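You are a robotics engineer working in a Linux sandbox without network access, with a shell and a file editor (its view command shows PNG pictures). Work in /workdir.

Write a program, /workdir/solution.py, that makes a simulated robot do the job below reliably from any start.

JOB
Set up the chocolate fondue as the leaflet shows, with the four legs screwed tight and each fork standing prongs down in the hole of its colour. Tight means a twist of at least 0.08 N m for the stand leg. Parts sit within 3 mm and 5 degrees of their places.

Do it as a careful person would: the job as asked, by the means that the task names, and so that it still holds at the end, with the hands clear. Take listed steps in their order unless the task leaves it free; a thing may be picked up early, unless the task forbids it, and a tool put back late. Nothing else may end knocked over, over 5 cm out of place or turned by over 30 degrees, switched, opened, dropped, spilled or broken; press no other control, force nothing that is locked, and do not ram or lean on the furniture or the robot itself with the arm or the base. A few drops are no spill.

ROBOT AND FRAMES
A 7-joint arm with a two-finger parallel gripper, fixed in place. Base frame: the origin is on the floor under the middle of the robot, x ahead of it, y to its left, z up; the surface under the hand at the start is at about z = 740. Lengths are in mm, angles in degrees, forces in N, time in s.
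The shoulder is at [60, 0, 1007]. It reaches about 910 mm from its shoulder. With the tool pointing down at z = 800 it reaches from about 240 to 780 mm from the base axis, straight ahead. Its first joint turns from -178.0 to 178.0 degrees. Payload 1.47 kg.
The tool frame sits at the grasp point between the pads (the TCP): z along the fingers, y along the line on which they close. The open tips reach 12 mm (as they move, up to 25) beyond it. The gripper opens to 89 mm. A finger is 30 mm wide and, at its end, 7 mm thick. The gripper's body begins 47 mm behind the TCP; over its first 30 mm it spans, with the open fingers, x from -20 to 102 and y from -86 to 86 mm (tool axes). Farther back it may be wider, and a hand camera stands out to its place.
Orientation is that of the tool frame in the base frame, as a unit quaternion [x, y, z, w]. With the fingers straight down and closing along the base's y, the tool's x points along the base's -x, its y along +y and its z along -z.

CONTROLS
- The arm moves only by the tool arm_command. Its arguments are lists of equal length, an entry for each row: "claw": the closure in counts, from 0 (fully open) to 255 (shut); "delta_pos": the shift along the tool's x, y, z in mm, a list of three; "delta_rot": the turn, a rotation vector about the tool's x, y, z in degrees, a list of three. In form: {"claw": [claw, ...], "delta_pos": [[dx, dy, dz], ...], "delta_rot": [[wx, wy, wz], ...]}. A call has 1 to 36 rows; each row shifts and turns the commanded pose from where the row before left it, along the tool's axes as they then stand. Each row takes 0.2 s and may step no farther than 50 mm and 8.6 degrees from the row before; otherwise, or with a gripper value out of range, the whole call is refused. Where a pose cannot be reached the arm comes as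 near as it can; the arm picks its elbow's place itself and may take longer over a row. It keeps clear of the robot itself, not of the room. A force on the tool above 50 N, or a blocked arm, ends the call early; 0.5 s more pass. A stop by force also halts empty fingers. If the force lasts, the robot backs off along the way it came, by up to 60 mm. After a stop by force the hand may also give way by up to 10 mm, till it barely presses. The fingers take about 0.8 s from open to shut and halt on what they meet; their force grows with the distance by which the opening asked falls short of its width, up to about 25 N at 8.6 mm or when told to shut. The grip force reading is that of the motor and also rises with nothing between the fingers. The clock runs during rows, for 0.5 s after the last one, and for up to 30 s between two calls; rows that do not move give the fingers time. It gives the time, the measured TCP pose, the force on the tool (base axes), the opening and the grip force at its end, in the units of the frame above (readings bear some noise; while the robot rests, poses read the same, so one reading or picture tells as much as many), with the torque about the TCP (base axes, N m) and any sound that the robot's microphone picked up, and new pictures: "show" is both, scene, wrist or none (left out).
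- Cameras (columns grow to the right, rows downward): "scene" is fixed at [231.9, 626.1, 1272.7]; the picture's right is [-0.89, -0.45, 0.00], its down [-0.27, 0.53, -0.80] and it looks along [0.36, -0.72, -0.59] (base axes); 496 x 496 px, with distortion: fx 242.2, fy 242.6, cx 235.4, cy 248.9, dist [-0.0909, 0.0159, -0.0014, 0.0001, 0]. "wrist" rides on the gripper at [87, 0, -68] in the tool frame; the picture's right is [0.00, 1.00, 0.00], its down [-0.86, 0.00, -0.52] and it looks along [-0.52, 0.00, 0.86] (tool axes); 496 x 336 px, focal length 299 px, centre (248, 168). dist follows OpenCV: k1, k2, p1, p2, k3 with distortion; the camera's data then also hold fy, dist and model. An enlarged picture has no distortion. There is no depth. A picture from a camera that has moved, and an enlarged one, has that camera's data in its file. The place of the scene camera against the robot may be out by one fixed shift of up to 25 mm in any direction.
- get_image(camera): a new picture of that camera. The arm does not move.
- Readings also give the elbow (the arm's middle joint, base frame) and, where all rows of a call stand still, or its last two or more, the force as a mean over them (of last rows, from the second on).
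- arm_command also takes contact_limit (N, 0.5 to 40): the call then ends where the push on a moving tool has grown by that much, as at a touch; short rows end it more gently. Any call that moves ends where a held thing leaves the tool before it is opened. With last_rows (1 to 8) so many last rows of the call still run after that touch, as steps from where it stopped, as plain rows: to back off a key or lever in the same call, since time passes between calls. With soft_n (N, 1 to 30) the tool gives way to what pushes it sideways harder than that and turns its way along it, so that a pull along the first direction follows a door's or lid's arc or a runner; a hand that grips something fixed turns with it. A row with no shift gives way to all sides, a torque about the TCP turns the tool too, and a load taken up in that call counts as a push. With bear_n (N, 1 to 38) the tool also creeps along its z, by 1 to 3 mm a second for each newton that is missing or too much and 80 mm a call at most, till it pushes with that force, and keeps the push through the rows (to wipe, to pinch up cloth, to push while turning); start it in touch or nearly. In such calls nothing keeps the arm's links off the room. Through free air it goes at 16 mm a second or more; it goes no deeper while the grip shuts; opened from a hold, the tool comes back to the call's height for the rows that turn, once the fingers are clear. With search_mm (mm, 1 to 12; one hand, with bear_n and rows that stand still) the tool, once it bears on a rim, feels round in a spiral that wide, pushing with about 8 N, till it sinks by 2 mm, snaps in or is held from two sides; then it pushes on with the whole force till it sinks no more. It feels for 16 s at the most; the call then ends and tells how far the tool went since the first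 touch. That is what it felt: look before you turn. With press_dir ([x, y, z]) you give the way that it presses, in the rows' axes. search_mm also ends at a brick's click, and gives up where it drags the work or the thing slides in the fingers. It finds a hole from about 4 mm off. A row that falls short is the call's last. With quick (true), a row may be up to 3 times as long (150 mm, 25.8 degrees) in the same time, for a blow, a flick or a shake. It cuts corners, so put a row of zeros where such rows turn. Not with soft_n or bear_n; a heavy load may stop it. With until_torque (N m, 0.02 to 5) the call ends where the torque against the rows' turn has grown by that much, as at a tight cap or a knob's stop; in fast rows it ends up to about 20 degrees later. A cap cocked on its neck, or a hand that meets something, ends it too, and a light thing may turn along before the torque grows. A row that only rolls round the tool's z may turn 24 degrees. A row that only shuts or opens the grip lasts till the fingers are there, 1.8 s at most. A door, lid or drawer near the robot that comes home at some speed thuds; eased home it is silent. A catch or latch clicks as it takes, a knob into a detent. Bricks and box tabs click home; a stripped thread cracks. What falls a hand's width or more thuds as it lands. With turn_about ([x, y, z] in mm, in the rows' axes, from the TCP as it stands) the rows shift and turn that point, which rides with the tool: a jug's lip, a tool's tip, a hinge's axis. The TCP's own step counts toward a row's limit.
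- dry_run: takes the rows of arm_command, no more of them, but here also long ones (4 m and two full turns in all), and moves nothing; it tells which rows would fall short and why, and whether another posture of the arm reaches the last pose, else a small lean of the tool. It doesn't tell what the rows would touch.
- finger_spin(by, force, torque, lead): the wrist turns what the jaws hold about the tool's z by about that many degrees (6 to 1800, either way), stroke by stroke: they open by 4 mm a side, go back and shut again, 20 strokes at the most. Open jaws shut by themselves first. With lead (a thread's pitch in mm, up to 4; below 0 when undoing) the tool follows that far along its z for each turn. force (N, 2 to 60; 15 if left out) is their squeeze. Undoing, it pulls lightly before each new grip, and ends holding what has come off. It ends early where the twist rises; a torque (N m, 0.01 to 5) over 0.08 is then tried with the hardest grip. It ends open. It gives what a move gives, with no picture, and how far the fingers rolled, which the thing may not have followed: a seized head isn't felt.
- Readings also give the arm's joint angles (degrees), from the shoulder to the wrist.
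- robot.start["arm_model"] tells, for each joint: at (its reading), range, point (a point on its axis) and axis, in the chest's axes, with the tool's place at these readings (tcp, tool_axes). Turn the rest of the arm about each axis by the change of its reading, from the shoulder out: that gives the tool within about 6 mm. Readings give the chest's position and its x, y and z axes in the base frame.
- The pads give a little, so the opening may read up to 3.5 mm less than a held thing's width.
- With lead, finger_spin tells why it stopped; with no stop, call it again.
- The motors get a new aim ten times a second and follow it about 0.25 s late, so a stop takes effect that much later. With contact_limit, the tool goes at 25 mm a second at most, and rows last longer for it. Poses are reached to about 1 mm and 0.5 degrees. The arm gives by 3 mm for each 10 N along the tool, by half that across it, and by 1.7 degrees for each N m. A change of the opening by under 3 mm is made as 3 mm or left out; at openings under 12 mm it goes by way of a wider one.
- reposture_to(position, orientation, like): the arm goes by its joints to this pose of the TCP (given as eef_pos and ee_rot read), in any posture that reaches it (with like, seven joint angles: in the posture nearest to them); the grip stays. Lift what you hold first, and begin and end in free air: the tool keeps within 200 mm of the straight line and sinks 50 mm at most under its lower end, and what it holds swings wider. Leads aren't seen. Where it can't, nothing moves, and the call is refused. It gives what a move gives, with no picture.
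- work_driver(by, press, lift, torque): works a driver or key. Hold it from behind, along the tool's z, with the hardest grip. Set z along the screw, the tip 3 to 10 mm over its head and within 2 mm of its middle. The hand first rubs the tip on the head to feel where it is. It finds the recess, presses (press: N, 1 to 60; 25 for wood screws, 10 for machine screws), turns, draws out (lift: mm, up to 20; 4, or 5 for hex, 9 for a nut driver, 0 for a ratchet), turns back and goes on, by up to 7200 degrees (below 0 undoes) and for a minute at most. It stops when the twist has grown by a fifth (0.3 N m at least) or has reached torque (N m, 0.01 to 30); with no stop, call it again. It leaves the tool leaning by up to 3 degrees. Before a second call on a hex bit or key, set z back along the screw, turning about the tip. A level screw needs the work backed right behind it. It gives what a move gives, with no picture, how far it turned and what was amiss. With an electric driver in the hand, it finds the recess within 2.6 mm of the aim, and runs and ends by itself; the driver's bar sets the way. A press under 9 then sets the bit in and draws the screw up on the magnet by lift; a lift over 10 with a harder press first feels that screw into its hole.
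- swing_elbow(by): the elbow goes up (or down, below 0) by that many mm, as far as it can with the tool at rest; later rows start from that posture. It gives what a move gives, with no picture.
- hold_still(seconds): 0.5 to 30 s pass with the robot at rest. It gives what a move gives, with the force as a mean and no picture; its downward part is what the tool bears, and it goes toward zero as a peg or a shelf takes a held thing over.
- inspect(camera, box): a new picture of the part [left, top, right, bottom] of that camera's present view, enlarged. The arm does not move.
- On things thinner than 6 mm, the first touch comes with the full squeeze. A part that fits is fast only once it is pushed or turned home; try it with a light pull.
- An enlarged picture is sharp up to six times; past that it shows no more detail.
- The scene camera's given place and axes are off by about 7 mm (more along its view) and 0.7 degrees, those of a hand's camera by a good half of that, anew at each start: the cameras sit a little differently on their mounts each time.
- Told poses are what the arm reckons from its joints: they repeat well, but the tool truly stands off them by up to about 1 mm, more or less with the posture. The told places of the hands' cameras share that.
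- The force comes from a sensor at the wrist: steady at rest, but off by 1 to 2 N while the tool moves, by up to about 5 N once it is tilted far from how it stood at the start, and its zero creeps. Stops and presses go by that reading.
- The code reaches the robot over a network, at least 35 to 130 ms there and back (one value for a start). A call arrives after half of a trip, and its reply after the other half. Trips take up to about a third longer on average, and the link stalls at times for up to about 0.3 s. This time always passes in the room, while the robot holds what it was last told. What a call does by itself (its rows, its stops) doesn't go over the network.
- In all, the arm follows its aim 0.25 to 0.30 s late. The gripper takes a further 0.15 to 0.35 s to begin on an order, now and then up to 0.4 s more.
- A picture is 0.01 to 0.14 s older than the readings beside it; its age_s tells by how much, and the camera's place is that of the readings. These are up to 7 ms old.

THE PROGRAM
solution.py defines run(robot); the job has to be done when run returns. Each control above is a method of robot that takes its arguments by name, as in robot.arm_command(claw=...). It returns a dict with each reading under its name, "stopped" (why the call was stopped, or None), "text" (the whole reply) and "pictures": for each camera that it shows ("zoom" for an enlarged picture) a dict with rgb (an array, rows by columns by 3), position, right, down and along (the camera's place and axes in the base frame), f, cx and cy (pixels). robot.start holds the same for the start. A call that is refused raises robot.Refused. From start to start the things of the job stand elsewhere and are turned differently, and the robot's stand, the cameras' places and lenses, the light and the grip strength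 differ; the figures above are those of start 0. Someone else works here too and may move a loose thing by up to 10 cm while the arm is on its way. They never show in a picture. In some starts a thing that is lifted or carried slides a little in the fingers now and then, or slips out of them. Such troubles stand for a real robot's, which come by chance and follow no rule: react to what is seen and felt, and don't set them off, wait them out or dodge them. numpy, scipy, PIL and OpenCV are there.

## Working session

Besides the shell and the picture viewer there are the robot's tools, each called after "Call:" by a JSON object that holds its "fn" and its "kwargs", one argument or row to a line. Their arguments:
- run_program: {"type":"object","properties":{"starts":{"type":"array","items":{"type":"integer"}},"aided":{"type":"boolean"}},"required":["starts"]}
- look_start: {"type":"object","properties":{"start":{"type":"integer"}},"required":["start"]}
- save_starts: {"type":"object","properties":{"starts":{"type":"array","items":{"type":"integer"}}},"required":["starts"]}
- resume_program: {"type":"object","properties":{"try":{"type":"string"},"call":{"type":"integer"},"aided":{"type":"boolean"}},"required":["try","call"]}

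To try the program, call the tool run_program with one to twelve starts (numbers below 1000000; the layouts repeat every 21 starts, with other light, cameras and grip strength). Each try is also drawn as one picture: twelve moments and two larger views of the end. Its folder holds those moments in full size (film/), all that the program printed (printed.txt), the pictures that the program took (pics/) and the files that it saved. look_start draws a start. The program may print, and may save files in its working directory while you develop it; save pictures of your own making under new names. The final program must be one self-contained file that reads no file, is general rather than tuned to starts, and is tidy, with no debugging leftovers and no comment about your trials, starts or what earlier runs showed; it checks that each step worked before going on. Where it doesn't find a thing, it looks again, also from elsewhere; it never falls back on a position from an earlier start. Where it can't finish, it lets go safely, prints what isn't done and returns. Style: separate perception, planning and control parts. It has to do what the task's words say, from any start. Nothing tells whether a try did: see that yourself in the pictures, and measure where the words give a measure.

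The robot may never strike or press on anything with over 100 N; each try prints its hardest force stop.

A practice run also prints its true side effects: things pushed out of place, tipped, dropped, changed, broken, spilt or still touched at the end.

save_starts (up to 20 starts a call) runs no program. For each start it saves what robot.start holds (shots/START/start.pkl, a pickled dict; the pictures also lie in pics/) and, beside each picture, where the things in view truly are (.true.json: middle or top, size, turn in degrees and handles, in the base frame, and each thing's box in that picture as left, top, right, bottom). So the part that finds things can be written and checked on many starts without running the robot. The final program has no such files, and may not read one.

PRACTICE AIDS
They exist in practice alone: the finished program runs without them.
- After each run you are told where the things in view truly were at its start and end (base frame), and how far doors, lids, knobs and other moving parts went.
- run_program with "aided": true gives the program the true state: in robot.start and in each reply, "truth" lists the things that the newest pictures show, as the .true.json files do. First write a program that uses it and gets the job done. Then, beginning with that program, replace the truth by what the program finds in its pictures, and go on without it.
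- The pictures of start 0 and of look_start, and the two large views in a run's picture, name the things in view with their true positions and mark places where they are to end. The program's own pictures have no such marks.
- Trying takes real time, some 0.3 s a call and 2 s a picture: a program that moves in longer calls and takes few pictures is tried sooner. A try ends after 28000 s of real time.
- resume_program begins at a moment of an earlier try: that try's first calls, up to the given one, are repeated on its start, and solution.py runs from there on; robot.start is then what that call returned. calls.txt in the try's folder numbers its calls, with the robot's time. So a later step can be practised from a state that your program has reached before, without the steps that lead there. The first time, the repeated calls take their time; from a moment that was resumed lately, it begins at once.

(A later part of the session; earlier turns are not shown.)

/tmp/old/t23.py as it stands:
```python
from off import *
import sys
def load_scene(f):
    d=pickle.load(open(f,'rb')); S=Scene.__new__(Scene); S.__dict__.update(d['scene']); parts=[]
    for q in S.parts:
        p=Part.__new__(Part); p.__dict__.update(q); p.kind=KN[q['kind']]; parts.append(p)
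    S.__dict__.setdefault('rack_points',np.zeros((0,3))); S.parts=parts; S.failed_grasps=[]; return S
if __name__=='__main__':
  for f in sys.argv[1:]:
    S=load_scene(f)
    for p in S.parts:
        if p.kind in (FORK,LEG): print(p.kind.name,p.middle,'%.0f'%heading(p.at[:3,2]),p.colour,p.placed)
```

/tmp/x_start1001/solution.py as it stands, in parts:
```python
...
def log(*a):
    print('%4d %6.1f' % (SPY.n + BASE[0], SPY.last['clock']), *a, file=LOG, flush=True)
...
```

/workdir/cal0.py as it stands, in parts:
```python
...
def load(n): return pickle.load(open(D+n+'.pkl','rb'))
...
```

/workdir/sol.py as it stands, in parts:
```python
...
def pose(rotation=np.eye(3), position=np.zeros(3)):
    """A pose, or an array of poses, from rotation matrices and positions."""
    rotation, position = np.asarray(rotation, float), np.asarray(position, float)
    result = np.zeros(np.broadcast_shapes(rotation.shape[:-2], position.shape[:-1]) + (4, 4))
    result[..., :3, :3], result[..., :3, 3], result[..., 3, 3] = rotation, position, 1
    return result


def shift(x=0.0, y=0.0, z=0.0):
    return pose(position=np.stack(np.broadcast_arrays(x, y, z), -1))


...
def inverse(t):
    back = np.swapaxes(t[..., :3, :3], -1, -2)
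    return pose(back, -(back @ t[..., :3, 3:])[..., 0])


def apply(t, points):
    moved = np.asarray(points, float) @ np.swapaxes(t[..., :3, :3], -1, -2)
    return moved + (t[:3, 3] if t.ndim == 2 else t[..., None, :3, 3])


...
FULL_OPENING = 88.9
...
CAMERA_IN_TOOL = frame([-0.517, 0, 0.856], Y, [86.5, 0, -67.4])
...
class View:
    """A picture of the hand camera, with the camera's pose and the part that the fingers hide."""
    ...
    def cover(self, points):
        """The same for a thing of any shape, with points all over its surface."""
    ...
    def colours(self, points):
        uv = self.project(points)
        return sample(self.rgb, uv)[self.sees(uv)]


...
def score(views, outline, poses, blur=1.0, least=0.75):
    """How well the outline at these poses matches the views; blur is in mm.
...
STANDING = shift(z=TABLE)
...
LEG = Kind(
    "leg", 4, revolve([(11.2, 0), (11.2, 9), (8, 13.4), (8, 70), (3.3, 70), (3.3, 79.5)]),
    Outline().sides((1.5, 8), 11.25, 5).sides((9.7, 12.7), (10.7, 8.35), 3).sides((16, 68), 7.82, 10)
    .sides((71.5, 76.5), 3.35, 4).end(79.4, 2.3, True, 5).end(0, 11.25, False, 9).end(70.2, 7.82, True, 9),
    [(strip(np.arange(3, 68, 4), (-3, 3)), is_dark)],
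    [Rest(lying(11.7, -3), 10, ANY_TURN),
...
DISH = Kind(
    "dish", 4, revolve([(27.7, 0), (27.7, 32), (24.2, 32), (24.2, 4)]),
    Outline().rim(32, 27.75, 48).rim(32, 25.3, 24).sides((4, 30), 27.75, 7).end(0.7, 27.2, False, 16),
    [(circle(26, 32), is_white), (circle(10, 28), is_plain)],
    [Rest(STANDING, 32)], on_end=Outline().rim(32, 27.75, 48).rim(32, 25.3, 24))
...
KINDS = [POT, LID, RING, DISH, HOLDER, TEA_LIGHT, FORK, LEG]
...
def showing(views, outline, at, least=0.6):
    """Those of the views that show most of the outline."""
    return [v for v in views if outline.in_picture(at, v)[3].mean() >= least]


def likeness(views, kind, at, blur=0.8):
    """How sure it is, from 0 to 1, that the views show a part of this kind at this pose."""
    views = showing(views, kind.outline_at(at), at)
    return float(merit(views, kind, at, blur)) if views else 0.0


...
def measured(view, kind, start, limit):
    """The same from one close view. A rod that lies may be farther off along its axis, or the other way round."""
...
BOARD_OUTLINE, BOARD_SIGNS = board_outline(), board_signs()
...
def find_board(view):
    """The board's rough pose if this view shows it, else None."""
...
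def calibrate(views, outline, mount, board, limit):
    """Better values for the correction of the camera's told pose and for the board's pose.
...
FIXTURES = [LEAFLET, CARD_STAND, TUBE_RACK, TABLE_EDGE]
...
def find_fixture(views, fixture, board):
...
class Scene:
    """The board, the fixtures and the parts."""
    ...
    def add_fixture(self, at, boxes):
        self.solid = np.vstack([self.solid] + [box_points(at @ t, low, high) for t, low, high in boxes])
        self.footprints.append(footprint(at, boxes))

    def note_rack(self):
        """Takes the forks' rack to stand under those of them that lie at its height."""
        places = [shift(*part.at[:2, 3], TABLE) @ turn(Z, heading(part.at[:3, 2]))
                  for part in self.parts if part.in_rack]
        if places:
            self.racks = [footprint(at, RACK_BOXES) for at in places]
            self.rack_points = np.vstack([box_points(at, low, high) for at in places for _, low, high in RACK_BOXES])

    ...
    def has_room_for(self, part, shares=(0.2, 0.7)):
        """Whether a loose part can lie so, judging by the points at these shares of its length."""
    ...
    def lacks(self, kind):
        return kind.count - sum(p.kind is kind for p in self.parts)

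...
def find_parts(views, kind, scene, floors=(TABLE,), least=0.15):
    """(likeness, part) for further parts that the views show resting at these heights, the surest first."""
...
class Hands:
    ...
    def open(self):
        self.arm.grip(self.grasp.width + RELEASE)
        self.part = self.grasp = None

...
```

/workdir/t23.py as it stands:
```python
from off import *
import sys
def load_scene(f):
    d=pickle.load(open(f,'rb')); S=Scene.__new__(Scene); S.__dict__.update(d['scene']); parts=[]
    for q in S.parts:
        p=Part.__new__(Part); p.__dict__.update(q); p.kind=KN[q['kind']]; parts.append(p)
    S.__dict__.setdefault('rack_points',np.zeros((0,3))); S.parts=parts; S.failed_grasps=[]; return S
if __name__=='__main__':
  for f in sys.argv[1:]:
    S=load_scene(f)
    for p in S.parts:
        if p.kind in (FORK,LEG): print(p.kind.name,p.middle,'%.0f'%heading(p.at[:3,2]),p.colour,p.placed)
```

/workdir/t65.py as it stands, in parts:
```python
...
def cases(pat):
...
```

View /workdir/v/a.png

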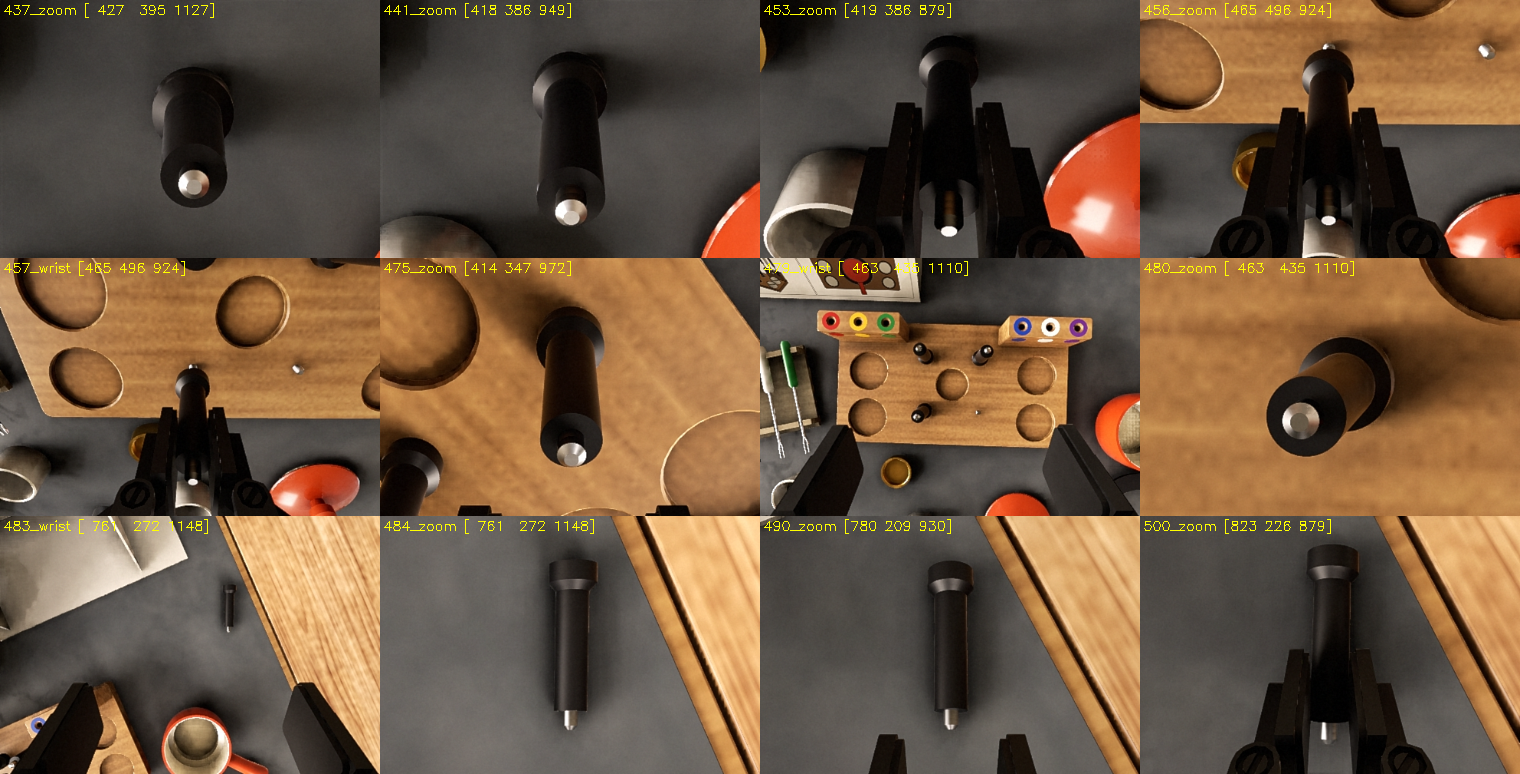

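```bash
cd /workdir; cat > pv.py <<'EOF'
import glob,json,cv2,sys,numpy as np
run,a,b=sys.argv[1],int(sys.argv[2]),int(sys.argv[3]); cols=int(sys.argv[4]) if len(sys.argv)>4 else 4; w=int(sys.argv[5]) if len(sys.argv)>5 else 380
n=lambda f:int(f.split('/')[-1].split('_')[0])
fs=[f for f in sorted(glob.glob(f'/workdir/runs/{run}/pics/*.png'),key=n) if a<=n(f)<=b]
ims=[]
for f in fs[:24]:
    im=cv2.imread(f); im=cv2.resize(im,(w,int(w*.68)),interpolation=cv2.INTER_AREA); j=json.load(open(f[:-3]+'json'))
    cv2.putText(im,f.split('/')[-1][:-4]+' '+str(np.round(j['position']).astype(int)),(3,14),0,.45,(0,255,255),1); ims.append(im)
while len(ims)%cols: ims.append(ims[0]*0)
cv2.imwrite('/workdir/v/a.png',np.vstack([np.hstack(ims[i:i+cols]) for i in range(0,len(ims),cols)]))
EOF
python3 pv.py 029_start174 500 545; ls runs/029_start174/film; python3 - <<'EOF'
# map call numbers to picture numbers
L=[l.split() for l in open('/workdir/runs/029_start174/calls.txt')]
print([ (l[0],l[1],l[3][:4]) for l in L[454:478]])
EOF
```

```text
00_0s.png
01_47s.png
02_150s.png
03_239s.png
04_465s.png
05_791s.png
06_1348s.png
07_1669s.png
08_2056s.png
09_2549s.png
10_3169s.png
11_3740s.png
[('455', '1070.7', 'hold'), ('456', '1070.7', 'insp'), ('457', '1077.2', 'arm_'), ('458', '1078.5', 'arm_'), ('459', '1082.4', 'arm_'), ('460', '1086.3', 'arm_'), ('461', '1087.8', 'arm_'), ('462', '1088.9', 'hold'), ('463', '1088.9', 'get_'), ('464', '1092.1', 'arm_'), ('465', '1093.2', 'hold'), ('466', '1093.2', 'get_'), ('467', '1095.2', 'arm_'), ('468', '1096.3', 'hold'), ('469', '1096.3', 'get_'), ('470', '1099.1', 'arm_'), ('471', '1100.2', 'hold'), ('472', '1100.2', 'get_'), ('473', '1102.7', 'arm_'), ('474', '1106.6', 'repo'), ('475', '1110.2', 'arm_'), ('476', '1111.3', 'hold'), ('477', '1111.3',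 'get_'), ('478', '1136.0', 'arm_')]
```

View /workdir/v/a.png

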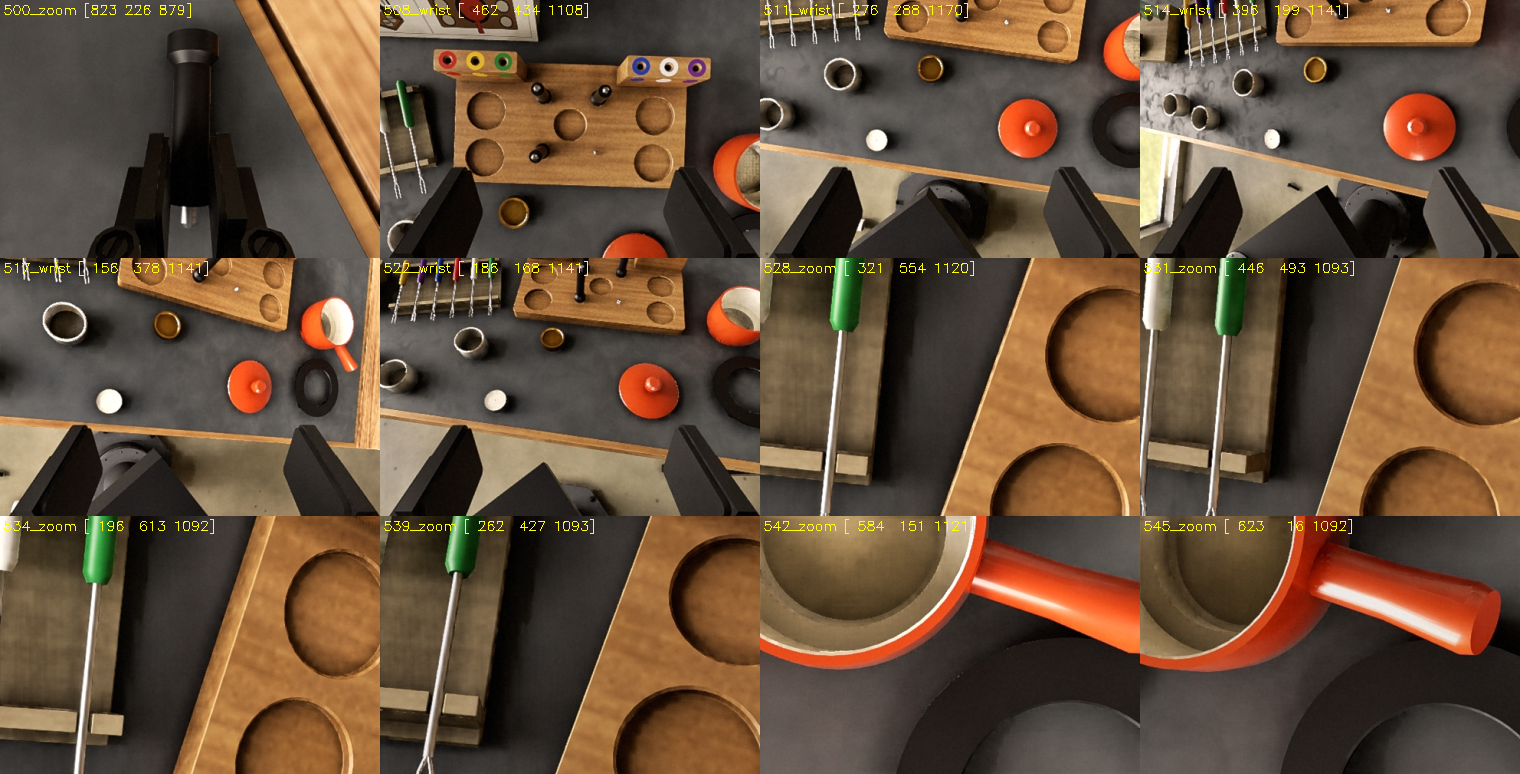

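```bash
cd /workdir; cat > t71.py <<'EOF'
from t65 import *
import collections
D=collections.defaultdict(list)
for c in cases('runs/0[12]*'):
    if c['true'] is not None: D[c['kind'].name].append((int(np.linalg.norm((c['true']-c['from'])[:2])), int(c['from'][2]-740)))
for k,v in D.items(): print(k, sorted(v)[::-1][:22], len(v))
L=[]
for f in glob.glob('runs/0[12]*/log.txt'):
    prev=''
    for l in open(f):
        if 'TROUBLE' in l: prev=l
        if 'SEARCHED leg' in l and 'left the tool' in prev:
            v=re.findall(r'\[([^\]]*)\]',l)
            if len(v)>1:
                a,b=(np.array(x.split(),float) for x in v[:2]); L.append((int(np.linalg.norm((a-b)[:2])),int(a[2]-740)))
            else: L.append((999,int(float(v[0].split()[2])-740)))
            prev=''
print(sorted(L)[::-1])
EOF
python3 t71.py; grep -h "DROP leg" runs/02[34]*/log.txt | head -3; for r in runs/028_*; do echo "== $r"; awk '/==== pot/{p=1} /==== lid/{p=0} p' $r/log.txt | grep -E "plan|gripped|in_hand|lowered|settled|on_seat|measure pot" | sed "s/  */ /g; s/\[ /[/g; s/'//g" | cut -c1-190 | cut -d' ' -f4- ; done | head -120
```

```text
== runs/028_start156
plan pot c45 w8 h35 ln82 sk0 cam+1 tilt7 END [26. 57. 0. 47. 7. 71. -57.] cpu 151
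measure pot ok 0.64 L0.52 [757.2 313.5 771. ] moved [-0.3 -3.2 0. ] 1.1 v120
gripped w8.0 [2.2 -1. 0.3] [0. 0. 0.] 0.61 v121
in_hand w8.0 [-0.1 -0. 0.4] [-0.7 0. -0.1] 0.53 0.57 v122 T[ue pot [2.8 -2.3 0.4] y-37.0 t1]
lowered 9.4 touch [60. 29. -9. 91. 1. 54. 34.]
settled [-0.1 -0.4 -10.4]
on_seat pot [1. 1.2 0.3] [0. -0.1 5.1] 0.78 [v125, v126] T[ue pot [3.4 -2.3 -0.9] y-36.0 t0]
measure pot ok 0.81 L0.63 [447.5 423.2 862.2] moved [-0.2 0.4 0. ] -0.2 v130
plan pot c3 w8 h33 ln90 sk0 cam+0 tilt0 table [51. 26. 2. 83. -1. 71. -0.] cpu 156
measure pot ok 0.64 L0.29 [447.4 423.1 862.2] moved [-0.1 0.2 -0. ] -0.6 v131
gripped w8.0 [-0.4 -0.3 -0. ] [0. 0. 0.] 0.53 v132
in_hand w8.0 [0. 0.3 0.4] [0.4 -0. -0. ] 0.43 0.54 v133 T[ue pot [0.5 -2. -0.5] y-70.0 t1]
lowered 0.9 touch [41. 22. -18. 119. 10. 40. -1.]
measure pot ok 0.76 L0.88 [512.1 145.7 771. ] moved [-0.5 1. 0. ] 1.3 v134
plan pot c3 w8 h33 ln90 sk0 cam+0 tilt0 END [10. 14. 2. 116. -1. 50. -6.] cpu 160
measure pot ok 0.68 L0.59 [512.4 145.5 771. ] moved [0.1 0.1 0. ] 0.6 v135
gripped w7.6 [-0.5 -0.7 0. ] [0. 0. 0.] 0.50 v136
in_hand w7.6 [0. -0.3 0.3] [-0.2 -0. 0. ] 0.50 0.59 v137 T[ue pot [1.5 -1.6 -0.2] y-42.0 t1]
lowered 10.6 touch [32. 30. 14. 87. -8. 63. -0.]
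settled [0.5 -0.5 -12. ]
on_seat pot [1.8 0.6 0.5] [0. -0.2 -0.6] 0.82 [v140, v141] T[ue pot [2.1 -0.6 -0.9] y-42.0 t0]
== runs/028_start157
plan pot c33 w8 h35 ln82 sk0 cam+1 tilt7 END [19. 54. 3. 54. 3. 66. -42.] cpu 147
measure pot ok 0.79 L0.79 [782.7 227.2 771. ] moved [-0.6 -1.7 0. ] 1.1 v115
gripped w8.0 [3.7 1.3 0.5] [0. 0. 0.] 0.50 v116
in_hand w8.0 [-0. -0.8 0.1] [0.5 0. 0.1] 0.38 0.52 v117 T[ue pot [1.6 -1.8 1.4] y-40.0 t1]
lowered -0.9 touch [45. 29. 4. 92. -10. 54. 52.]
on_seat pot [1.6 0.8 0.3] [0. -0.6 4.5] 0.84 [v120, v121] T[ue pot [1.5 -1.2 -0.8] y-40.0 t0]
measure pot ok 0.82 L0.64 [477.8 372.7 861.9] moved [0.2 0.4 -0. ] -0.1 v125
plan pot c2 w8 h33 ln90 sk0 cam+0 tilt0 table [37. 22. 1. 89. -1. 68. 3.] cpu 151
measure pot ok 0.69 L0.79 [478.8 371.5 861.9] moved [0.7 -0.4 -0. ] 0.9 v127
gripped w8.0 [0.2 0.1 0. ] [-0. 0. 0.] 0.44 v128
in_hand w8.0 [-0. -0.7 0.7] [-1.3 0. -0. ] 0.35 0.60 v129 T[ue pot [-1.5 2. 0.6] y-86.0 t1]
lowered 0.6 touch [13. 11. -14. 136. 8. 34. 2.]
measure pot ok 0.83 L0.90 [473. 46.7 771. ] moved [0.8 0.7 0. ] -2.7 v130
plan pot c4 w8 h33 ln90 sk0 cam+0 tilt0 END [12. 4. 0. 129. -0. 47. 9.] cpu 155
measure pot ok 0.72 L0.32 [472.6 46.4 771. ] moved [-0.3 -0.8 0. ] -0.9 v131
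gripped w8.0 [-0.3 0.5 0. ] [0. 0. 0.] 0.53 v132
in_hand w8.0 [-0. 0.2 -0.8] [0.5 0. -0. ] 0.51 0.56 v133 T[ue pot [-0.7 -0.1 -0.8] y-43.0 t0]
lowered 0.3 touch [40. 27. 9. 93. -6. 60. 5.]
on_seat pot [0.9 0.1 -0.2] [0.2 0.1 1.3] 0.83 [v136, v137] T[ue pot [0.6 -0.2 -0.8] y-43.0 t0]
== runs/028_start158
measure pot ok 0.89 L0.63 [338.6 -620.6 771. ] moved [-3.3 -1.6 0. ] -0.4 v087
plan pot c20 w8 h33 ln90 sk0 cam+0 tilt0 END [-62. 36. -1. 82. 0. 61. -90.] cpu 118
measure pot ok 0.61 L0.27 [339.3 -621.5 771. ] moved [-2.8 -2. 0. ] 0.8 v088
gripped w7.7 [-0.4 -0.7 0. ] [0. 0. 0.] 0.44 v089
in_hand w7.7 [-0. -0.2 -0.2] [0.4 0. -0. ] 0.51 0.53 v090 T[ue pot [1.5 0.4 -0.3] y-137.0 t1]
lowered -0.3 touch [-39. 31. 4. 87. -3. 62. 14.]
on_seat pot [-0. -0.2 0.3] [0.2 0. -0.1] 0.85 [v093, v094] T[ue pot [0.9 -0.5 -0.9] y-137.0 t0]
== runs/028_start159
plan pot c24 w8 h33 ln90 sk0 cam+0 tilt0 END [-20. 37. -1. 81. 1. 62. -39.] cpu 164
measure pot ok 0.70 L0.66 [666.6 -297.7 771. ] moved [-4.7 -0.5 0. ] -1.0 v125
plan pot c24 w8 h33 ln90 sk0 cam+0 tilt0 END [-21. 34. -1. 86. 0. 60. -54.] cpu 166
measure pot ok 0.71 L0.68 [667.6 -298.2 771. ] moved [1.6 -0.5 0. ] -1.0 v126
gripped w8.1 [0. 1.1 -0. ] [0. 0. 0.] 0.48 v127
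in_hand w8.1 [0. -0.5 -1. ] [0.4 -0. 0. ] 0.36 0.44 v128 T[ue pot [0.8 -0.1 -0.9] y-89.0 t1]
lowered -0.2 touch [7. 34. -8. 84. 5. 64. 58.]
on_seat pot [0.9 0.7 0.8] [-0.4 -0.1 1.3] 0.78 [v131, v132] T[ue pot [-0.4 0.9 -1.3] y-89.0 t0]
== runs/028_start160
plan pot c24 w8 h33 ln90 sk0 cam+0 tilt0 END [-21. 41. -0. 75. 0. 64. -24.] cpu 146
measure pot ok 0.73 L0.75 [664.8 -318.1 771. ] moved [-2.5 -0.6 0. ] -2.2 v102
plan pot c24 w8 h33 ln90 sk0 cam+0 tilt0 END [-22. 44. 1. 70. -1. 66. -6.] cpu 148
measure pot ok 0.72 L0.74 [664.8 -318.2 771. ] moved [-0.1 -0.1 0. ] 0.1 v103
gripped w8.1 [-0.8 0.6 0. ] [0. 0. 0.] 0.54 v104
in_hand w8.1 [0. -0.1 2. ] [0.2 -0. -0. ] 0.31 0.58 v105 T[ue pot [-0. -1.1 -1.1] y-88.0 t1]
lowered 0.1 touch [15. 40. -24. 76. 17. 68. 95.]
on_seat pot [0.8 0.1 0.2] [-0.2 0. 2.1] 0.83 [v108, v109] T[ue pot [0.4 -1.1 -0.9] y-88.0 t0]
== runs/028_start161
plan pot c23 w8 h33 ln90 sk0 cam+0 tilt0 END [36. 38. -3. 80. 2. 62. -12.] cpu 164
measure pot ok 0.71 L0.72 [647.4 293.5 771. ] moved [0. -1.5 0. ] 0.9 v098
gripped w8.2 [-0.7 -0.5 0. ] [0. 0. 0.] 0.46 v099
in_hand w7.5 [0. 0.2 -0.3] [0.9 0. 0. ] 0.47 0.45 v100 T[ue pot [1.1 -1. -0.3] y-45.0 t1]
lowered -1.0 touch [65. 41. -20. 74. 14. 68. 89.]
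on_seat pot [1.5 0.2 -0.2] [0.1 -0.2 0.1] 0.80 [v103, v104] T[ue pot [1.3 -0.8 -1.1] y-45.0 t0]
== runs/028_start162
plan pot c23 w8 h33 ln90 sk0 cam+0 tilt0 END [-15. 31. -1. 91. 1. 58. -108.] cpu 142
measure pot ok 0.60 L0.69 [593.3 -199.6 771. ] moved [0.2 -0.6 0. ] 0.1 v117
gripped w8.0 [-0.4 0.1 -0. ] [0. 0. 0.] 0.61 v118
in_hand w8.0 [-0. 0.5 0.7] [-0.7 -0. -0. ] 0.38 0.69 v119 T[ue pot [1.5 -0.7 0.7] y-91.0 t1]
lowered 10.0 touch [16. 23. -14. 98. 8. 59. 1.]
settled [-0.3 0. -11.1]
on_seat pot [1. -0.6 0. ] [-0. 0.2 0.4] 0.81 [v122, v123] T[ue pot [0.7 -0.9 -0.5] y-91.0 t0]
== runs/028_start163
plan pot c102 w8 h40 ln65 sk0 cam+1 tilt24 END [24. 58. -6. 51. -20. 63. 76.] cpu 194
measure pot ok 0.75 L0.78 [859.2 219.6 771. ] moved [-1.5 -1.6 0. ] -0.5 v132
gripped w9.2 [0.5 -0.8 0.2] [0. 0. 0.] 0.53 v133
in_hand w8.4 [-0.5 -0.1 0.8] [-0.2 4.8 -0.1] 0.31 0.51 v134 T[ue pot [-4.9 5.2 4.6] y-48.0 t6]
lowered 10.3 touch [1. 60. 64. 64. -31. 80. -84.]
settled [2.5 2.6 -8.1]
in_hand w8.0 [-0.3 -0.3 0.9] [0.6 -0. 0.2] 0.46 0.47 v136 T[ue pot [-5.6 5.9 3.9] y-46.0 t6]
lowered 9.6 touch [1. 60. 63. 65. -30. 79. -85.]
settled [2.3 0.7 -5.5]
in_hand w8.0 [-0.4 0.1 1. ] [-1.1 0. -0.4] 0.45 0.45 v139 T[ue pot [-5.4 5.4 6.4] y-47.0 t5]
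in_hand w8.0 [0.4 0. -1.2] [1.1 -0. 0.4] 0.45 0.51 v140 T[ue pot [-0.5 7.8 3.8] y-85.0 t5]
lowered 0.8 touch [-46. 50. 59. 104. -28. 51. -79.]
measure pot ok 0.71 L0.80 [529.7 86.2 771. ] moved [1.3 3.5 0. ] -4.2 v141
plan pot c4 w8 h33 ln90 sk0 cam+0 tilt0 END [3. 12. 2. 120. -0. 49. 15.] cpu 201
measure pot ok 0.66 L0.11 [527.1 86.9 771. ] moved [-2.7 1.3 0. ] 1.1 v144
gripped w8.0 [-1. -0.5 -0. ] [0. 0. 0.] 0.41 v145
in_hand w8.0 [0. 0.1 -0.5] [-0.5 -0. -0. ] 0.39 0.41 v146 T[ue pot [1.6 -0.1 -1.2] y-43.0 t1]
lowered 10.9 touch [22. 28. 16. 92. -8. 61. 8.]
settled [-1.9 -1.5 -11. ]
on_seat pot [1.5 -0.8 0.7] [-0.2 -0. -2.8] 0.82 [v149, v150] T[ue pot [-0. 1.3 -0.9] y-46.0 t0]
== runs/028_start164
plan pot c23 w8 h33 ln90 sk0 cam+0 tilt0 END [-21. 38. 0. 80. -0. 62. -33.] cpu 139
measure pot ok 0.71 L0.70 [657.4 -310.2 771. ] moved [-6. -1. 0.] -0.5 v098
plan pot c22 w8 h33 ln90 sk0 cam+0 tilt0 END [-19. 43. -2. 72. 2. 65. -3.] cpu 140
measure pot ok 0.73 L0.73 [658.2 -310.4 771. ] moved [1.2 -0.2 0. ] -0.7 v099
gripped w8.0 [-0.4 0.8 0. ] [0. 0. 0.] 0.57 v100
in_hand w8.0 [0. 1.2 0.7] [-0.1 0. 0. ] 0.51 0.52 v101 T[ue pot [2.3 -1.4 -0.4] y-90.0 t1]
lowered 10.7 touch [5. 38. -12. 75. 8. 68. 98.]
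settled [-1.1 0.5 -12.8]
on_seat pot [2.5 0.4 0.8] [0.6 -2. -0.8] 0.80 [v104, v105] T[ue pot [0.9 -0.2 -1.3] y-91.0 t0]
== runs/028_start165
measure pot ok 0.89 L0.92 [664.7 -217.9 771. ] moved [-0.2 3. 0. ] 1.5 v130
plan pot c22 w8 h33 ln90 sk0 cam+0 tilt0 END [-16. 49. -1. 60. 1. 70. -105.] cpu 246
measure pot ok 0.59 L0.28 [663.5 -217.7 771. ] moved [-1.6 3.1 0. ] 1.9 v131
plan pot c23 w8 h33 ln90 sk0 cam+0 tilt0 END [-15. 47. 1. 64. -0. 69. -120.] cpu 248
measure pot ok 0.56 L0.65 [664. -218.1 771. ] moved [0.6 -0.4 0. ] -0.1 v132Traceback (most recent call last):
  File "/workdir/t71.py", line 4, in <module>
    for c in cases('runs/0[12]*'):
             ~~~~~^^^^^^^^^^^^^^^
  File "/workdir/t65.py", line 7, in cases
    for l in open(d+'/log.txt'):
             ~~~~^^^^^^^^^^^^^^
FileNotFoundError: [Errno 2] No such file or directory: 'runs/010_start0/log.txt'
```

View /workdir/runs/029_start174/film/11_3740s.png

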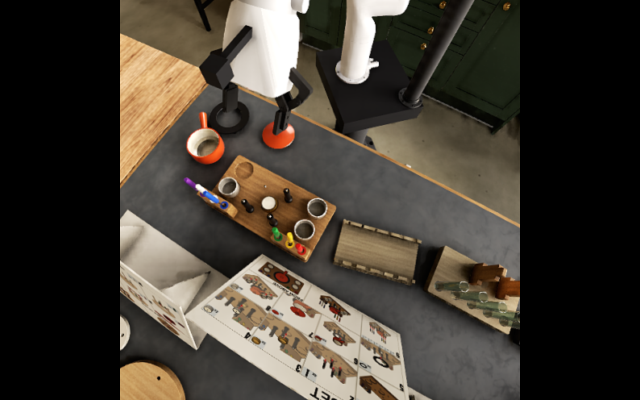

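```bash
cd /workdir; sed -i "s#runs/0\[12\]\*'):#runs/02[2-7]_*'):#" t71.py; python3 t71.py; python3 - <<'EOF'
import glob,json,numpy as np
n=lambda f:int(f.split('/')[-1].split('_')[0])
print(' '.join('%d%s:%s'%(n(f),f.split('_')[-1][0],','.join(str(int(x)) for x in json.load(open(f))['position'])) for f in sorted(glob.glob('/workdir/runs/029_start174/pics/*.json'),key=n) if 1600<n(f)<1900))
EOF
```

```text
fork [(189, 190), (156, 172), (141, 189), (101, 182), (87, 158), (82, 210), (80, 176), (75, 88), (69, 201), (65, 121), (62, 44), (59, 89), (40, 117), (38, 48), (37, 113), (36, 97), (36, 80), (34, 121), (34, 106), (29, 210), (27, 266), (27, 65)] 47
pot [(256, 221), (183, 140), (109, 131), (67, 98), (61, 114), (60, 68), (49, 45), (48, 71), (43, 143), (33, 99), (32, 43), (30, 145), (28, 73), (24, 43), (8, 75)] 15
lid [(44, 172), (40, 131), (38, 154), (32, 65), (30, 172), (27, 171), (26, 93), (26, 89), (24, 191), (24, 121), (19, 191), (18, 88), (15, 85), (14, 201), (13, 201), (6, 35), (2, 191), (1, 200), (0, 201), (0, 200), (0, 95)] 21
ring [(53, 112), (45, 90), (41, 115), (41, 61), (39, 56), (38, 88), (38, 50), (37, 88), (37, 86), (37, 40), (36, 90), (34, 60), (24, 18), (23, 84), (22, 90), (22, 36), (10, 92), (10, 84), (9, 48), (7, 122), (2, 21), (1, 122)] 22
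tea light holder [(55, 49), (53, 49), (47, 19), (41, 48), (40, 20), (39, 48), (34, 62), (34, 48), (34, 47), (33, 47), (28, 41), (27, 49), (27, 44), (26, 47), (26, 31), (25, 49), (25, 47), (24, 49), (23, 47), (9, 47), (1, 47), (1, 43)] 25
tea light [(37, 53), (37, 52), (36, 24), (35, 50), (34, 54), (32, 54), (29, 42), (28, 54), (28, 42), (28, 42), (23, 50), (20, 56), (16, 44), (15, 54), (14, 52), (12, 42), (6, 52), (1, 49), (0, 54)] 19
dish [(654, 111), (262, 64), (257, 112), (229, 102), (185, 156), (140, 49), (99, 86), (83, 86), (62, 116), (60, 28), (58, 86), (55, 28), (52, 28), (50, 28), (42, 86), (39, 50), (36, 86), (33, 86), (32, 86), (31, 86), (31, 86), (27, 86)] 55
[(999, 133), (999, 111), (999, 100), (999, 91), (999, 82), (999, 81), (999, 70), (999, 70), (999, 67), (999, 48), (999, 45), (123, 76), (61, 51), (58, 141), (52, 83), (30, 30), (24, 24), (19, 55), (12, 85)]
1601z:294,769,1125 1604z:246,611,1061 1607z:413,626,1060 1610z:117,716,1059 1616z:331,793,1128 1619z:286,662,1099 1622z:427,599,1055 1625z:136,698,1056 1630z:326,742,1178 1633z:271,586,1111 1636z:437,594,1111 1639z:146,699,1110 1642z:828,349,1133 1647z:675,280,1067 1650z:798,165,1067 1653z:671,445,1068 1656w:368,721,1201 1657z:368,721,1201 1661w:462,436,1110 1664w:369,719,1202 1665z:369,719,1202 1669w:462,435,1110 1672w:367,720,1202 1673z:367,720,1202 1677w:461,435,1109 1680w:371,720,1203 1681z:371,720,1203 1685w:462,434,1111 1688w:368,720,1202 1689z:368,720,1202 1693w:462,434,1110 1696w:368,720,1202 1697z:368,720,1202 1701w:461,435,1109 1704w:368,720,1203 1705z:368,720,1203 1709w:462,435,1110 1713w:368,720,1202 1714z:368,720,1202 1718w:462,435,1109 1721w:369,720,1202 1722z:369,720,1202 1726w:463,434,1110 1729w:369,720,1201 1730z:369,720,1201 1734w:461,434,1110 1737w:369,721,1203 1738z:369,721,1203 1742w:461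,434,1109 1745w:370,720,1203 1746z:370,720,1203 1750w:462,434,1111 1753w:369,721,1202 1754z:369,721,1202 1758w:461,434,1111 1761w:368,720,1203 1762z:368,720,1203 1766w:462,435,1110 1769w:368,719,1203 1770z:368,719,1203 1774w:461,434,1111 1777w:370,721,1201 1778z:370,721,1201 1782w:462,436,1111 1785w:315,552,1158 1786z:315,552,1158 1790z:350,704,908 1799z:347,696,837 1802z:401,495,1058 1803z:401,495,1058 1804z:401,495,1058 1805z:401,495,1058 1829z:351,444,990 1835w:461,434,1110 1836z:461,434,1110 1839w:237,600,1159 1840z:237,600,1159 1844z:246,750,915 1852z:246,748,845 1855z:494,407,1050 1856z:494,407,1050 1857z:494,407,1050 1858z:494,407,1050 1877z:426,386,975 1881w:461,434,1110 1882z:461,434,1110 1885w:288,568,1158 1886z:288,568,1158 1890z:312,710,914 1899z:311,708,845
```

```bash
cd /workdir; python3 - <<'EOF'
import glob,json,numpy as np
n=lambda f:int(f.split('/')[-1].split('_')[0])
print(' '.join('%d%s:%s'%(n(f),f.split('_')[-1][0],','.join(str(int(x)) for x in json.load(open(f))['position'][:2])) for f in sorted(glob.glob('/workdir/runs/029_start174/pics/*.json'),key=n) if (1330<n(f)<1600 or n(f)<70) and 'wrist' in f))
EOF
python3 pv.py 029_start174 0 60 5 300
```

```text
0w:209,322 4w:631,0 8w:553,285 12w:465,435 16w:466,436 22w:466,437 28w:756,202 31w:583,376 35w:406,553 38w:232,725 42w:71,564 46w:242,391 49w:420,213 53w:593,41 1333w:461,432 1337w:215,367 1358w:520,496 1377w:461,434 1381w:231,466 1400w:445,597 1418w:461,435 1422w:118,483 1442w:625,421 1460w:461,434 1464w:71,552 1482w:356,569 1496w:460,434 1500w:752,200 1503w:579,375 1506w:401,550 1509w:226,723 1512w:65,560 1515w:239,387 1518w:416,211 1521w:589,38 1577w:773,323 1580w:599,493 1583w:423,671 1586w:236,788 1589w:86,681 1592w:259,507 1595w:438,331 1598w:610,157
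```

View /workdir/v/a.png

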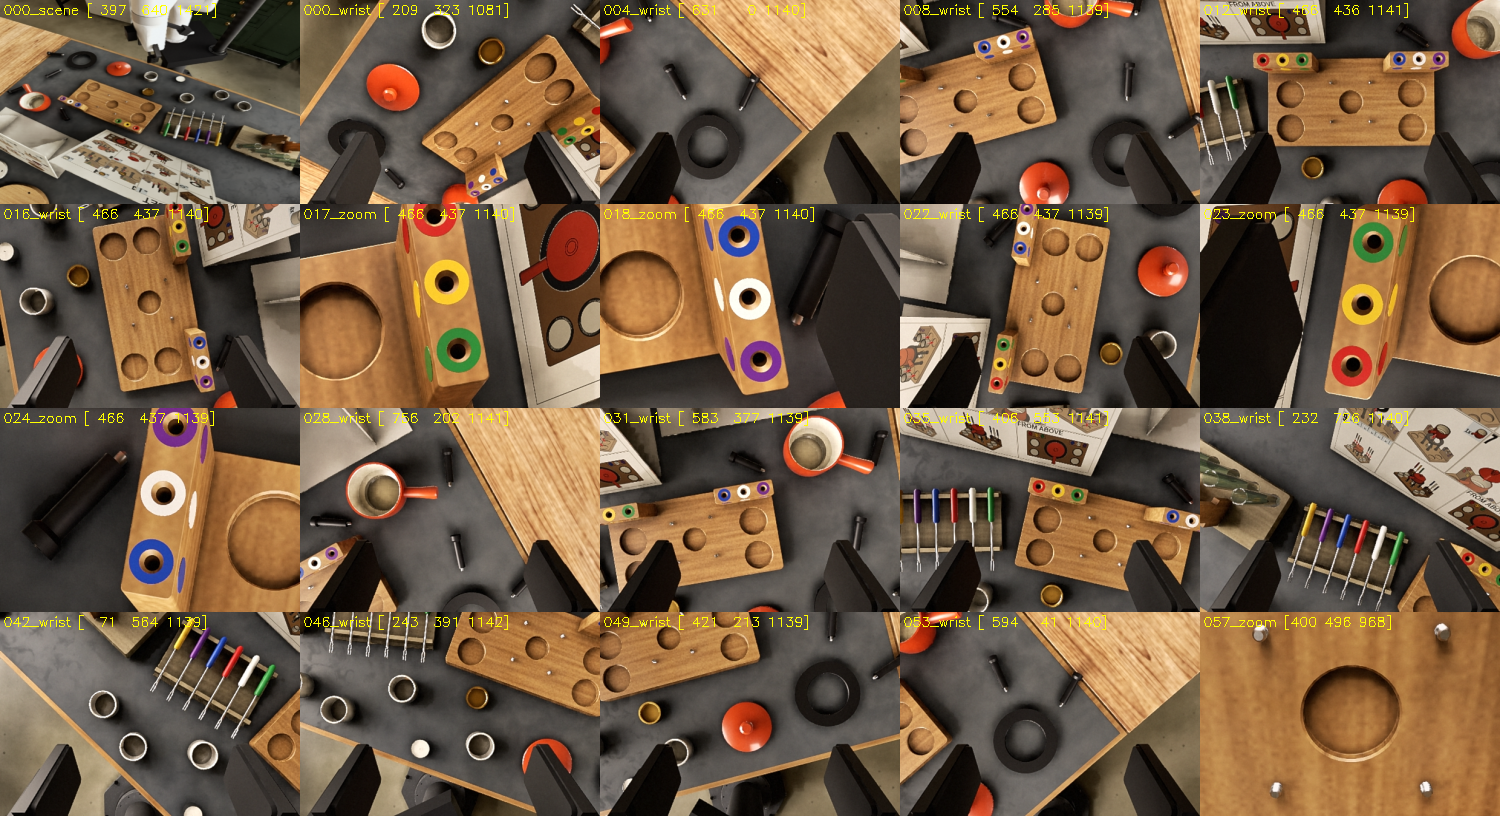

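```bash
cd /workdir; python3 pv.py 029_start174 1464 1530 5 300; python3 - <<'EOF'
L=[l.split() for l in open('/workdir/runs/029_start174/calls.txt')]
print(len(L))
EOF
```

```text
2036
```

View /workdir/v/a.png

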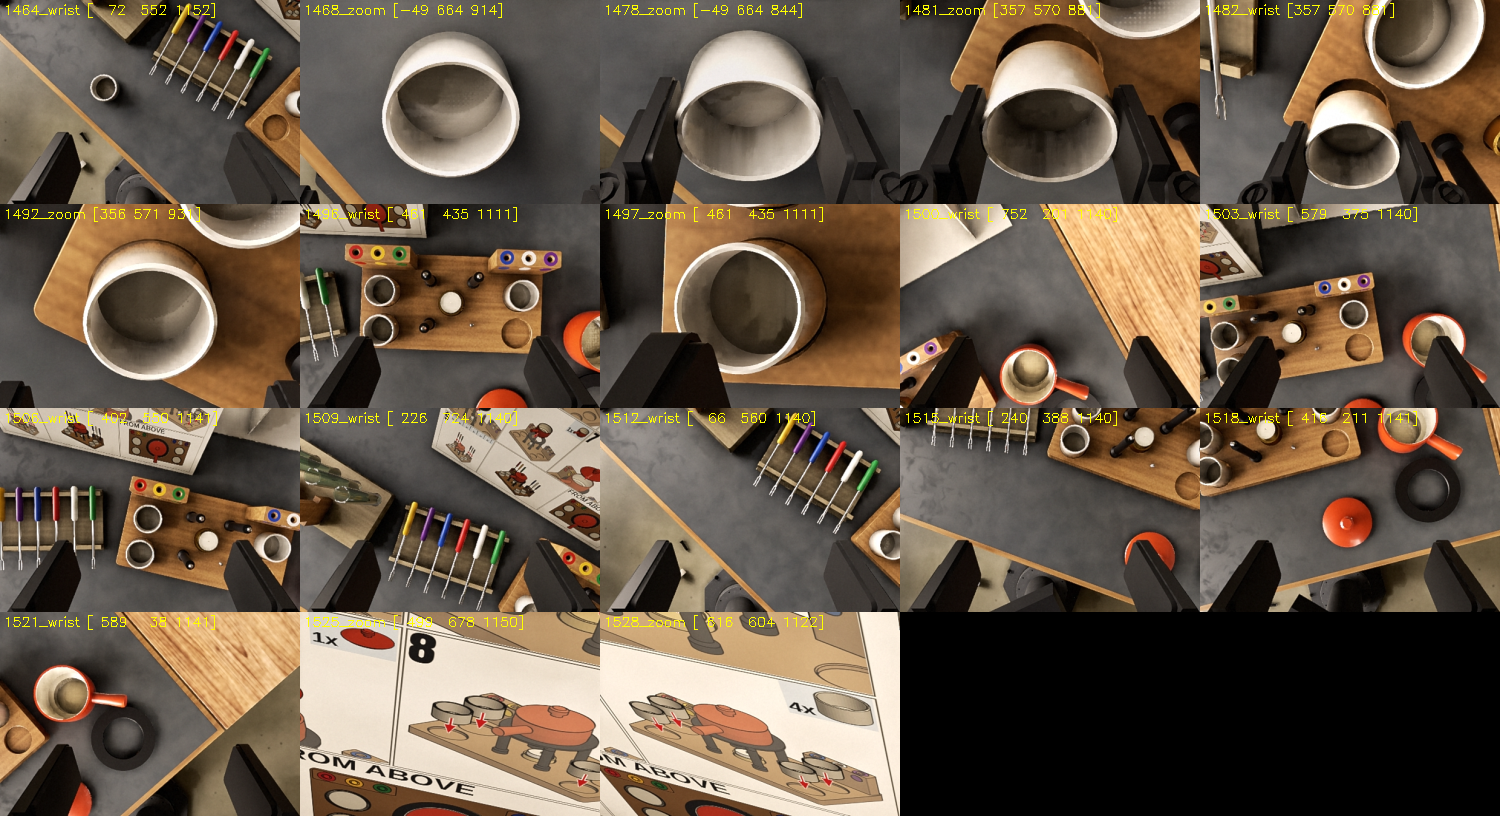

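```bash
cd /workdir; cat > t72.py <<'EOF'
from t23 import *
import json
from PIL import Image
run='runs/029_start174'
def pv(name,mount=None,opening=FULL_OPENING):
    j=json.load(open(f'{run}/pics/{name}.json')); j['rgb']=np.array(Image.open(f'{run}/pics/{name}.png').convert('RGB'))
    cam=pose(Rotation.from_matrix(np.column_stack([j[k] for k in ('right','down','along')])).as_matrix(),j['position'])
    return View(j,mount,cam@inverse(CAMERA_IN_TOOL),opening)
if __name__=='__main__':
    board=find_board(pv('008_wrist')); 
    wide=[pv(n+'_wrist') for n in ('012','016','022')]; enl=[pv(n+'_zoom') for n in ('017','018','023','024')]
    views=[pv(n+'_wrist') for n in ('028','031','035','038','042','046','049','053')]
    if board is None: board=find_board(wide[0])
    mount,board=calibrate(wide+views[1:3],BOARD_OUTLINE,np.eye(4),board,12)
    for v in views: v.mount(mount)
    S=Scene(board)
    for f in FIXTURES: at=find_fixture(views,f,board); S.add_fixture(at,f.boxes); print((inverse(board)@at)[:2,3])
    mount,S.board=calibrate(wide+views+enl,BOARD_SIGNS,mount,S.board,6)
    for v in views: v.mount(mount)
    for kind in KINDS:
        for v,p in itertools.product(views,S.parts): v.cover(p.points)
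        for s,p in find_parts(views,kind,S)[:kind.count+4]:
            ok=S.lacks(kind) and S.has_room_for(p) and (s>kind.sure or kind is LEG and s>.3)
            print(kind.name,'%.2f'%s,p.middle,ok)
            if ok: S.parts.append(p); S.note_rack()
    pickle.dump(dict(mount=mount,scene={**S.__dict__,'parts':[{**p.__dict__,'kind':p.kind.name} for p in S.parts]}),open('s174.state','wb'))
EOF
time python3 t72.py; ls runs/029_start174/pics | sed -n 41,56p | grep png | tr '\n' ' '; python3 pv.py 029_start174 400 445 4 380
```

```text
[128. 266.]
[ 229. -176.]
[-138.21  485.96]
[-317.   44.]
pot 0.71 [753.73 319.46 771.  ] True
pot 0.18 [252.31 582.92 771.  ] 0
lid 0.73 [384.88 204.22 760.  ] True
ring 0.62 [529.98  93.21 746.75] True
ring 0.16 [567.   553.78 746.75] 0
dish 0.71 [ 31.7  495.77 756.  ] True
dish 0.57 [173.78 475.98 756.  ] True
dish 0.48 [-27.52 582.48 756.  ] False
dish 0.40 [269.6  302.57 756.  ] False
tea light holder 0.65 [308.14 394.87 747.8 ] True
tea light holder 0.34 [270.34 301.77 747.8 ] 0
tea light holder 0.27 [220.57 590.08 747.8 ] 0
tea light holder 0.24 [129.77 672.38 747.8 ] 0
tea light holder 0.23 [ 593.01 -124.42  747.8 ] 0
tea light 0.86 [153.51 348.99 749.  ] True
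tea light 0.17 [-195.63  683.82  749.  ] 0
fork 0.60 [180.7  642.29 764.  ] True
fork 0.57 [245.99 602.94 764.  ] True
fork 0.57 [212.74 621.57 764.  ] True
fork 0.57 [277.87 582.25 764.  ] True
fork 0.57 [115.04 680.65 764.  ] True
fork 0.55 [147.63 661.33 764.  ] True
fork 0.38 [903.15 227.38 764.  ] 0
fork 0.37 [952.85  45.94 764.  ] 0
fork 0.32 [762.48  88.81 764.  ] 0
fork 0.24 [ 721.97 -107.4   764.  ] 0
leg 0.45 [667.11 160.14 749.62] True
leg 0.44 [835.21 231.28 749.62] True
leg 0.43 [655.27 438.47 749.62] True
leg 0.41 [643.39   8.07 749.62] True
leg 0.23 [617.99 322.06 749.62] 0
leg 0.21 [489.85 558.07 749.62] 0
leg 0.20 [301.63 547.45 749.62] 0
leg 0.20 [551.59 266.74 749.62] 0
061_zoom.png 064_zoom.png 068_zoom.png 072_zoom.png 076_zoom.png 079_zoom.png 083_zoom.png 086_zoom.png 
real	0m58.123s
user	0m57.682s
sys	0m0.360s
```

View /workdir/v/a.png

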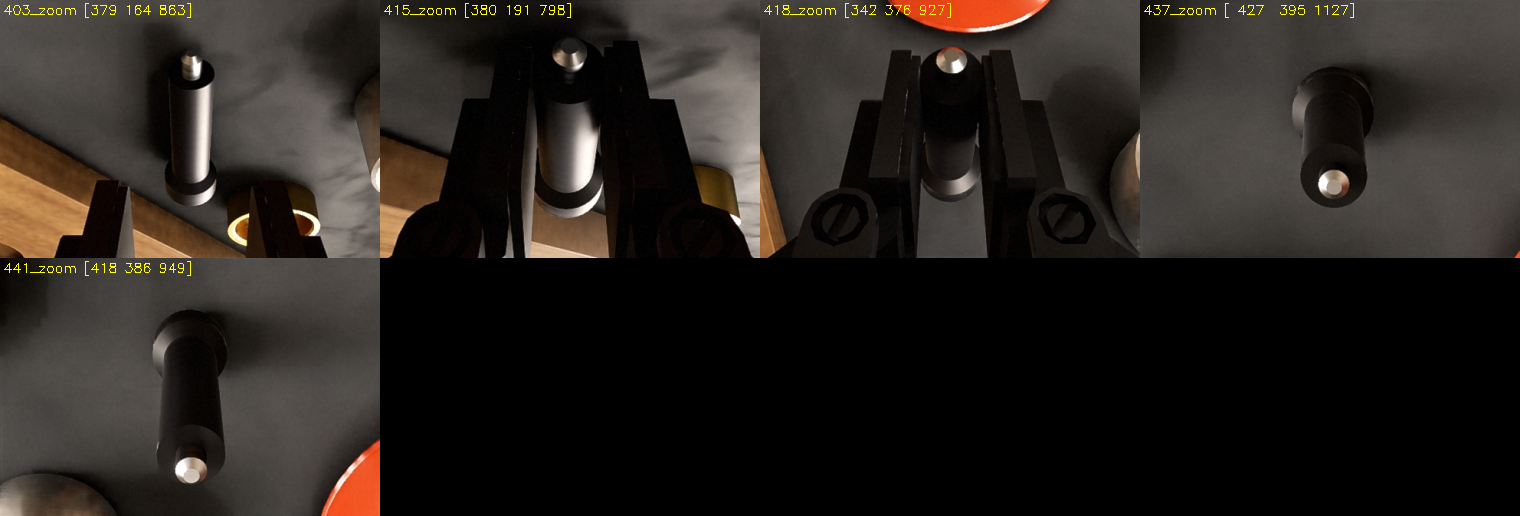

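```bash
cd /workdir; python3 pv.py 029_start174 61 110 5 300; cat > t73.py <<'EOF'
from t72 import *
d=pickle.load(open('s174.state','rb')); m=d['mount']
for name in ('064_zoom','068_zoom','072_zoom','076_zoom'):
    if not os.path.exists(f'{run}/pics/{name}.json'): continue
    v=pv(name,m)
    for xy in ((-27.5,582.5),(269.6,302.6)):
        at=shift(*xy)@STANDING
        if showing([v],DISH.outline,at):
            a,match=measured(v,DISH,at,6); print(name,xy,a[:2,3],match,likeness([v],DISH,a), score([v],DISH.on_end,a,.8),[t(v.colours(apply(a,p))).mean() for p,t in DISH.patches], [np.median(v.colours(apply(a,p)),axis=0) for p,t in DISH.patches])
EOF
python3 t73.py
```

```text
068_zoom (-27.5, 582.5) [-26.77 581.58] 0.7871926423056009 0.48665949070326914 0.7500281562603325 [np.float64(1.0), np.float64(0.4444444444444444)] [array([252.75, 248.73, 239.99], dtype=float32), array([76.62, 64.26, 47.04], dtype=float32)]
072_zoom (269.6, 302.6) [269.95 302.82] 0.7510981018725583 0.1440375949724799 0.7547569976557946 [np.float64(1.0), np.float64(0.1111111111111111)] [array([243.41, 233.77, 218.91], dtype=float32), array([68.06, 56.35, 38.3 ], dtype=float32)]
```

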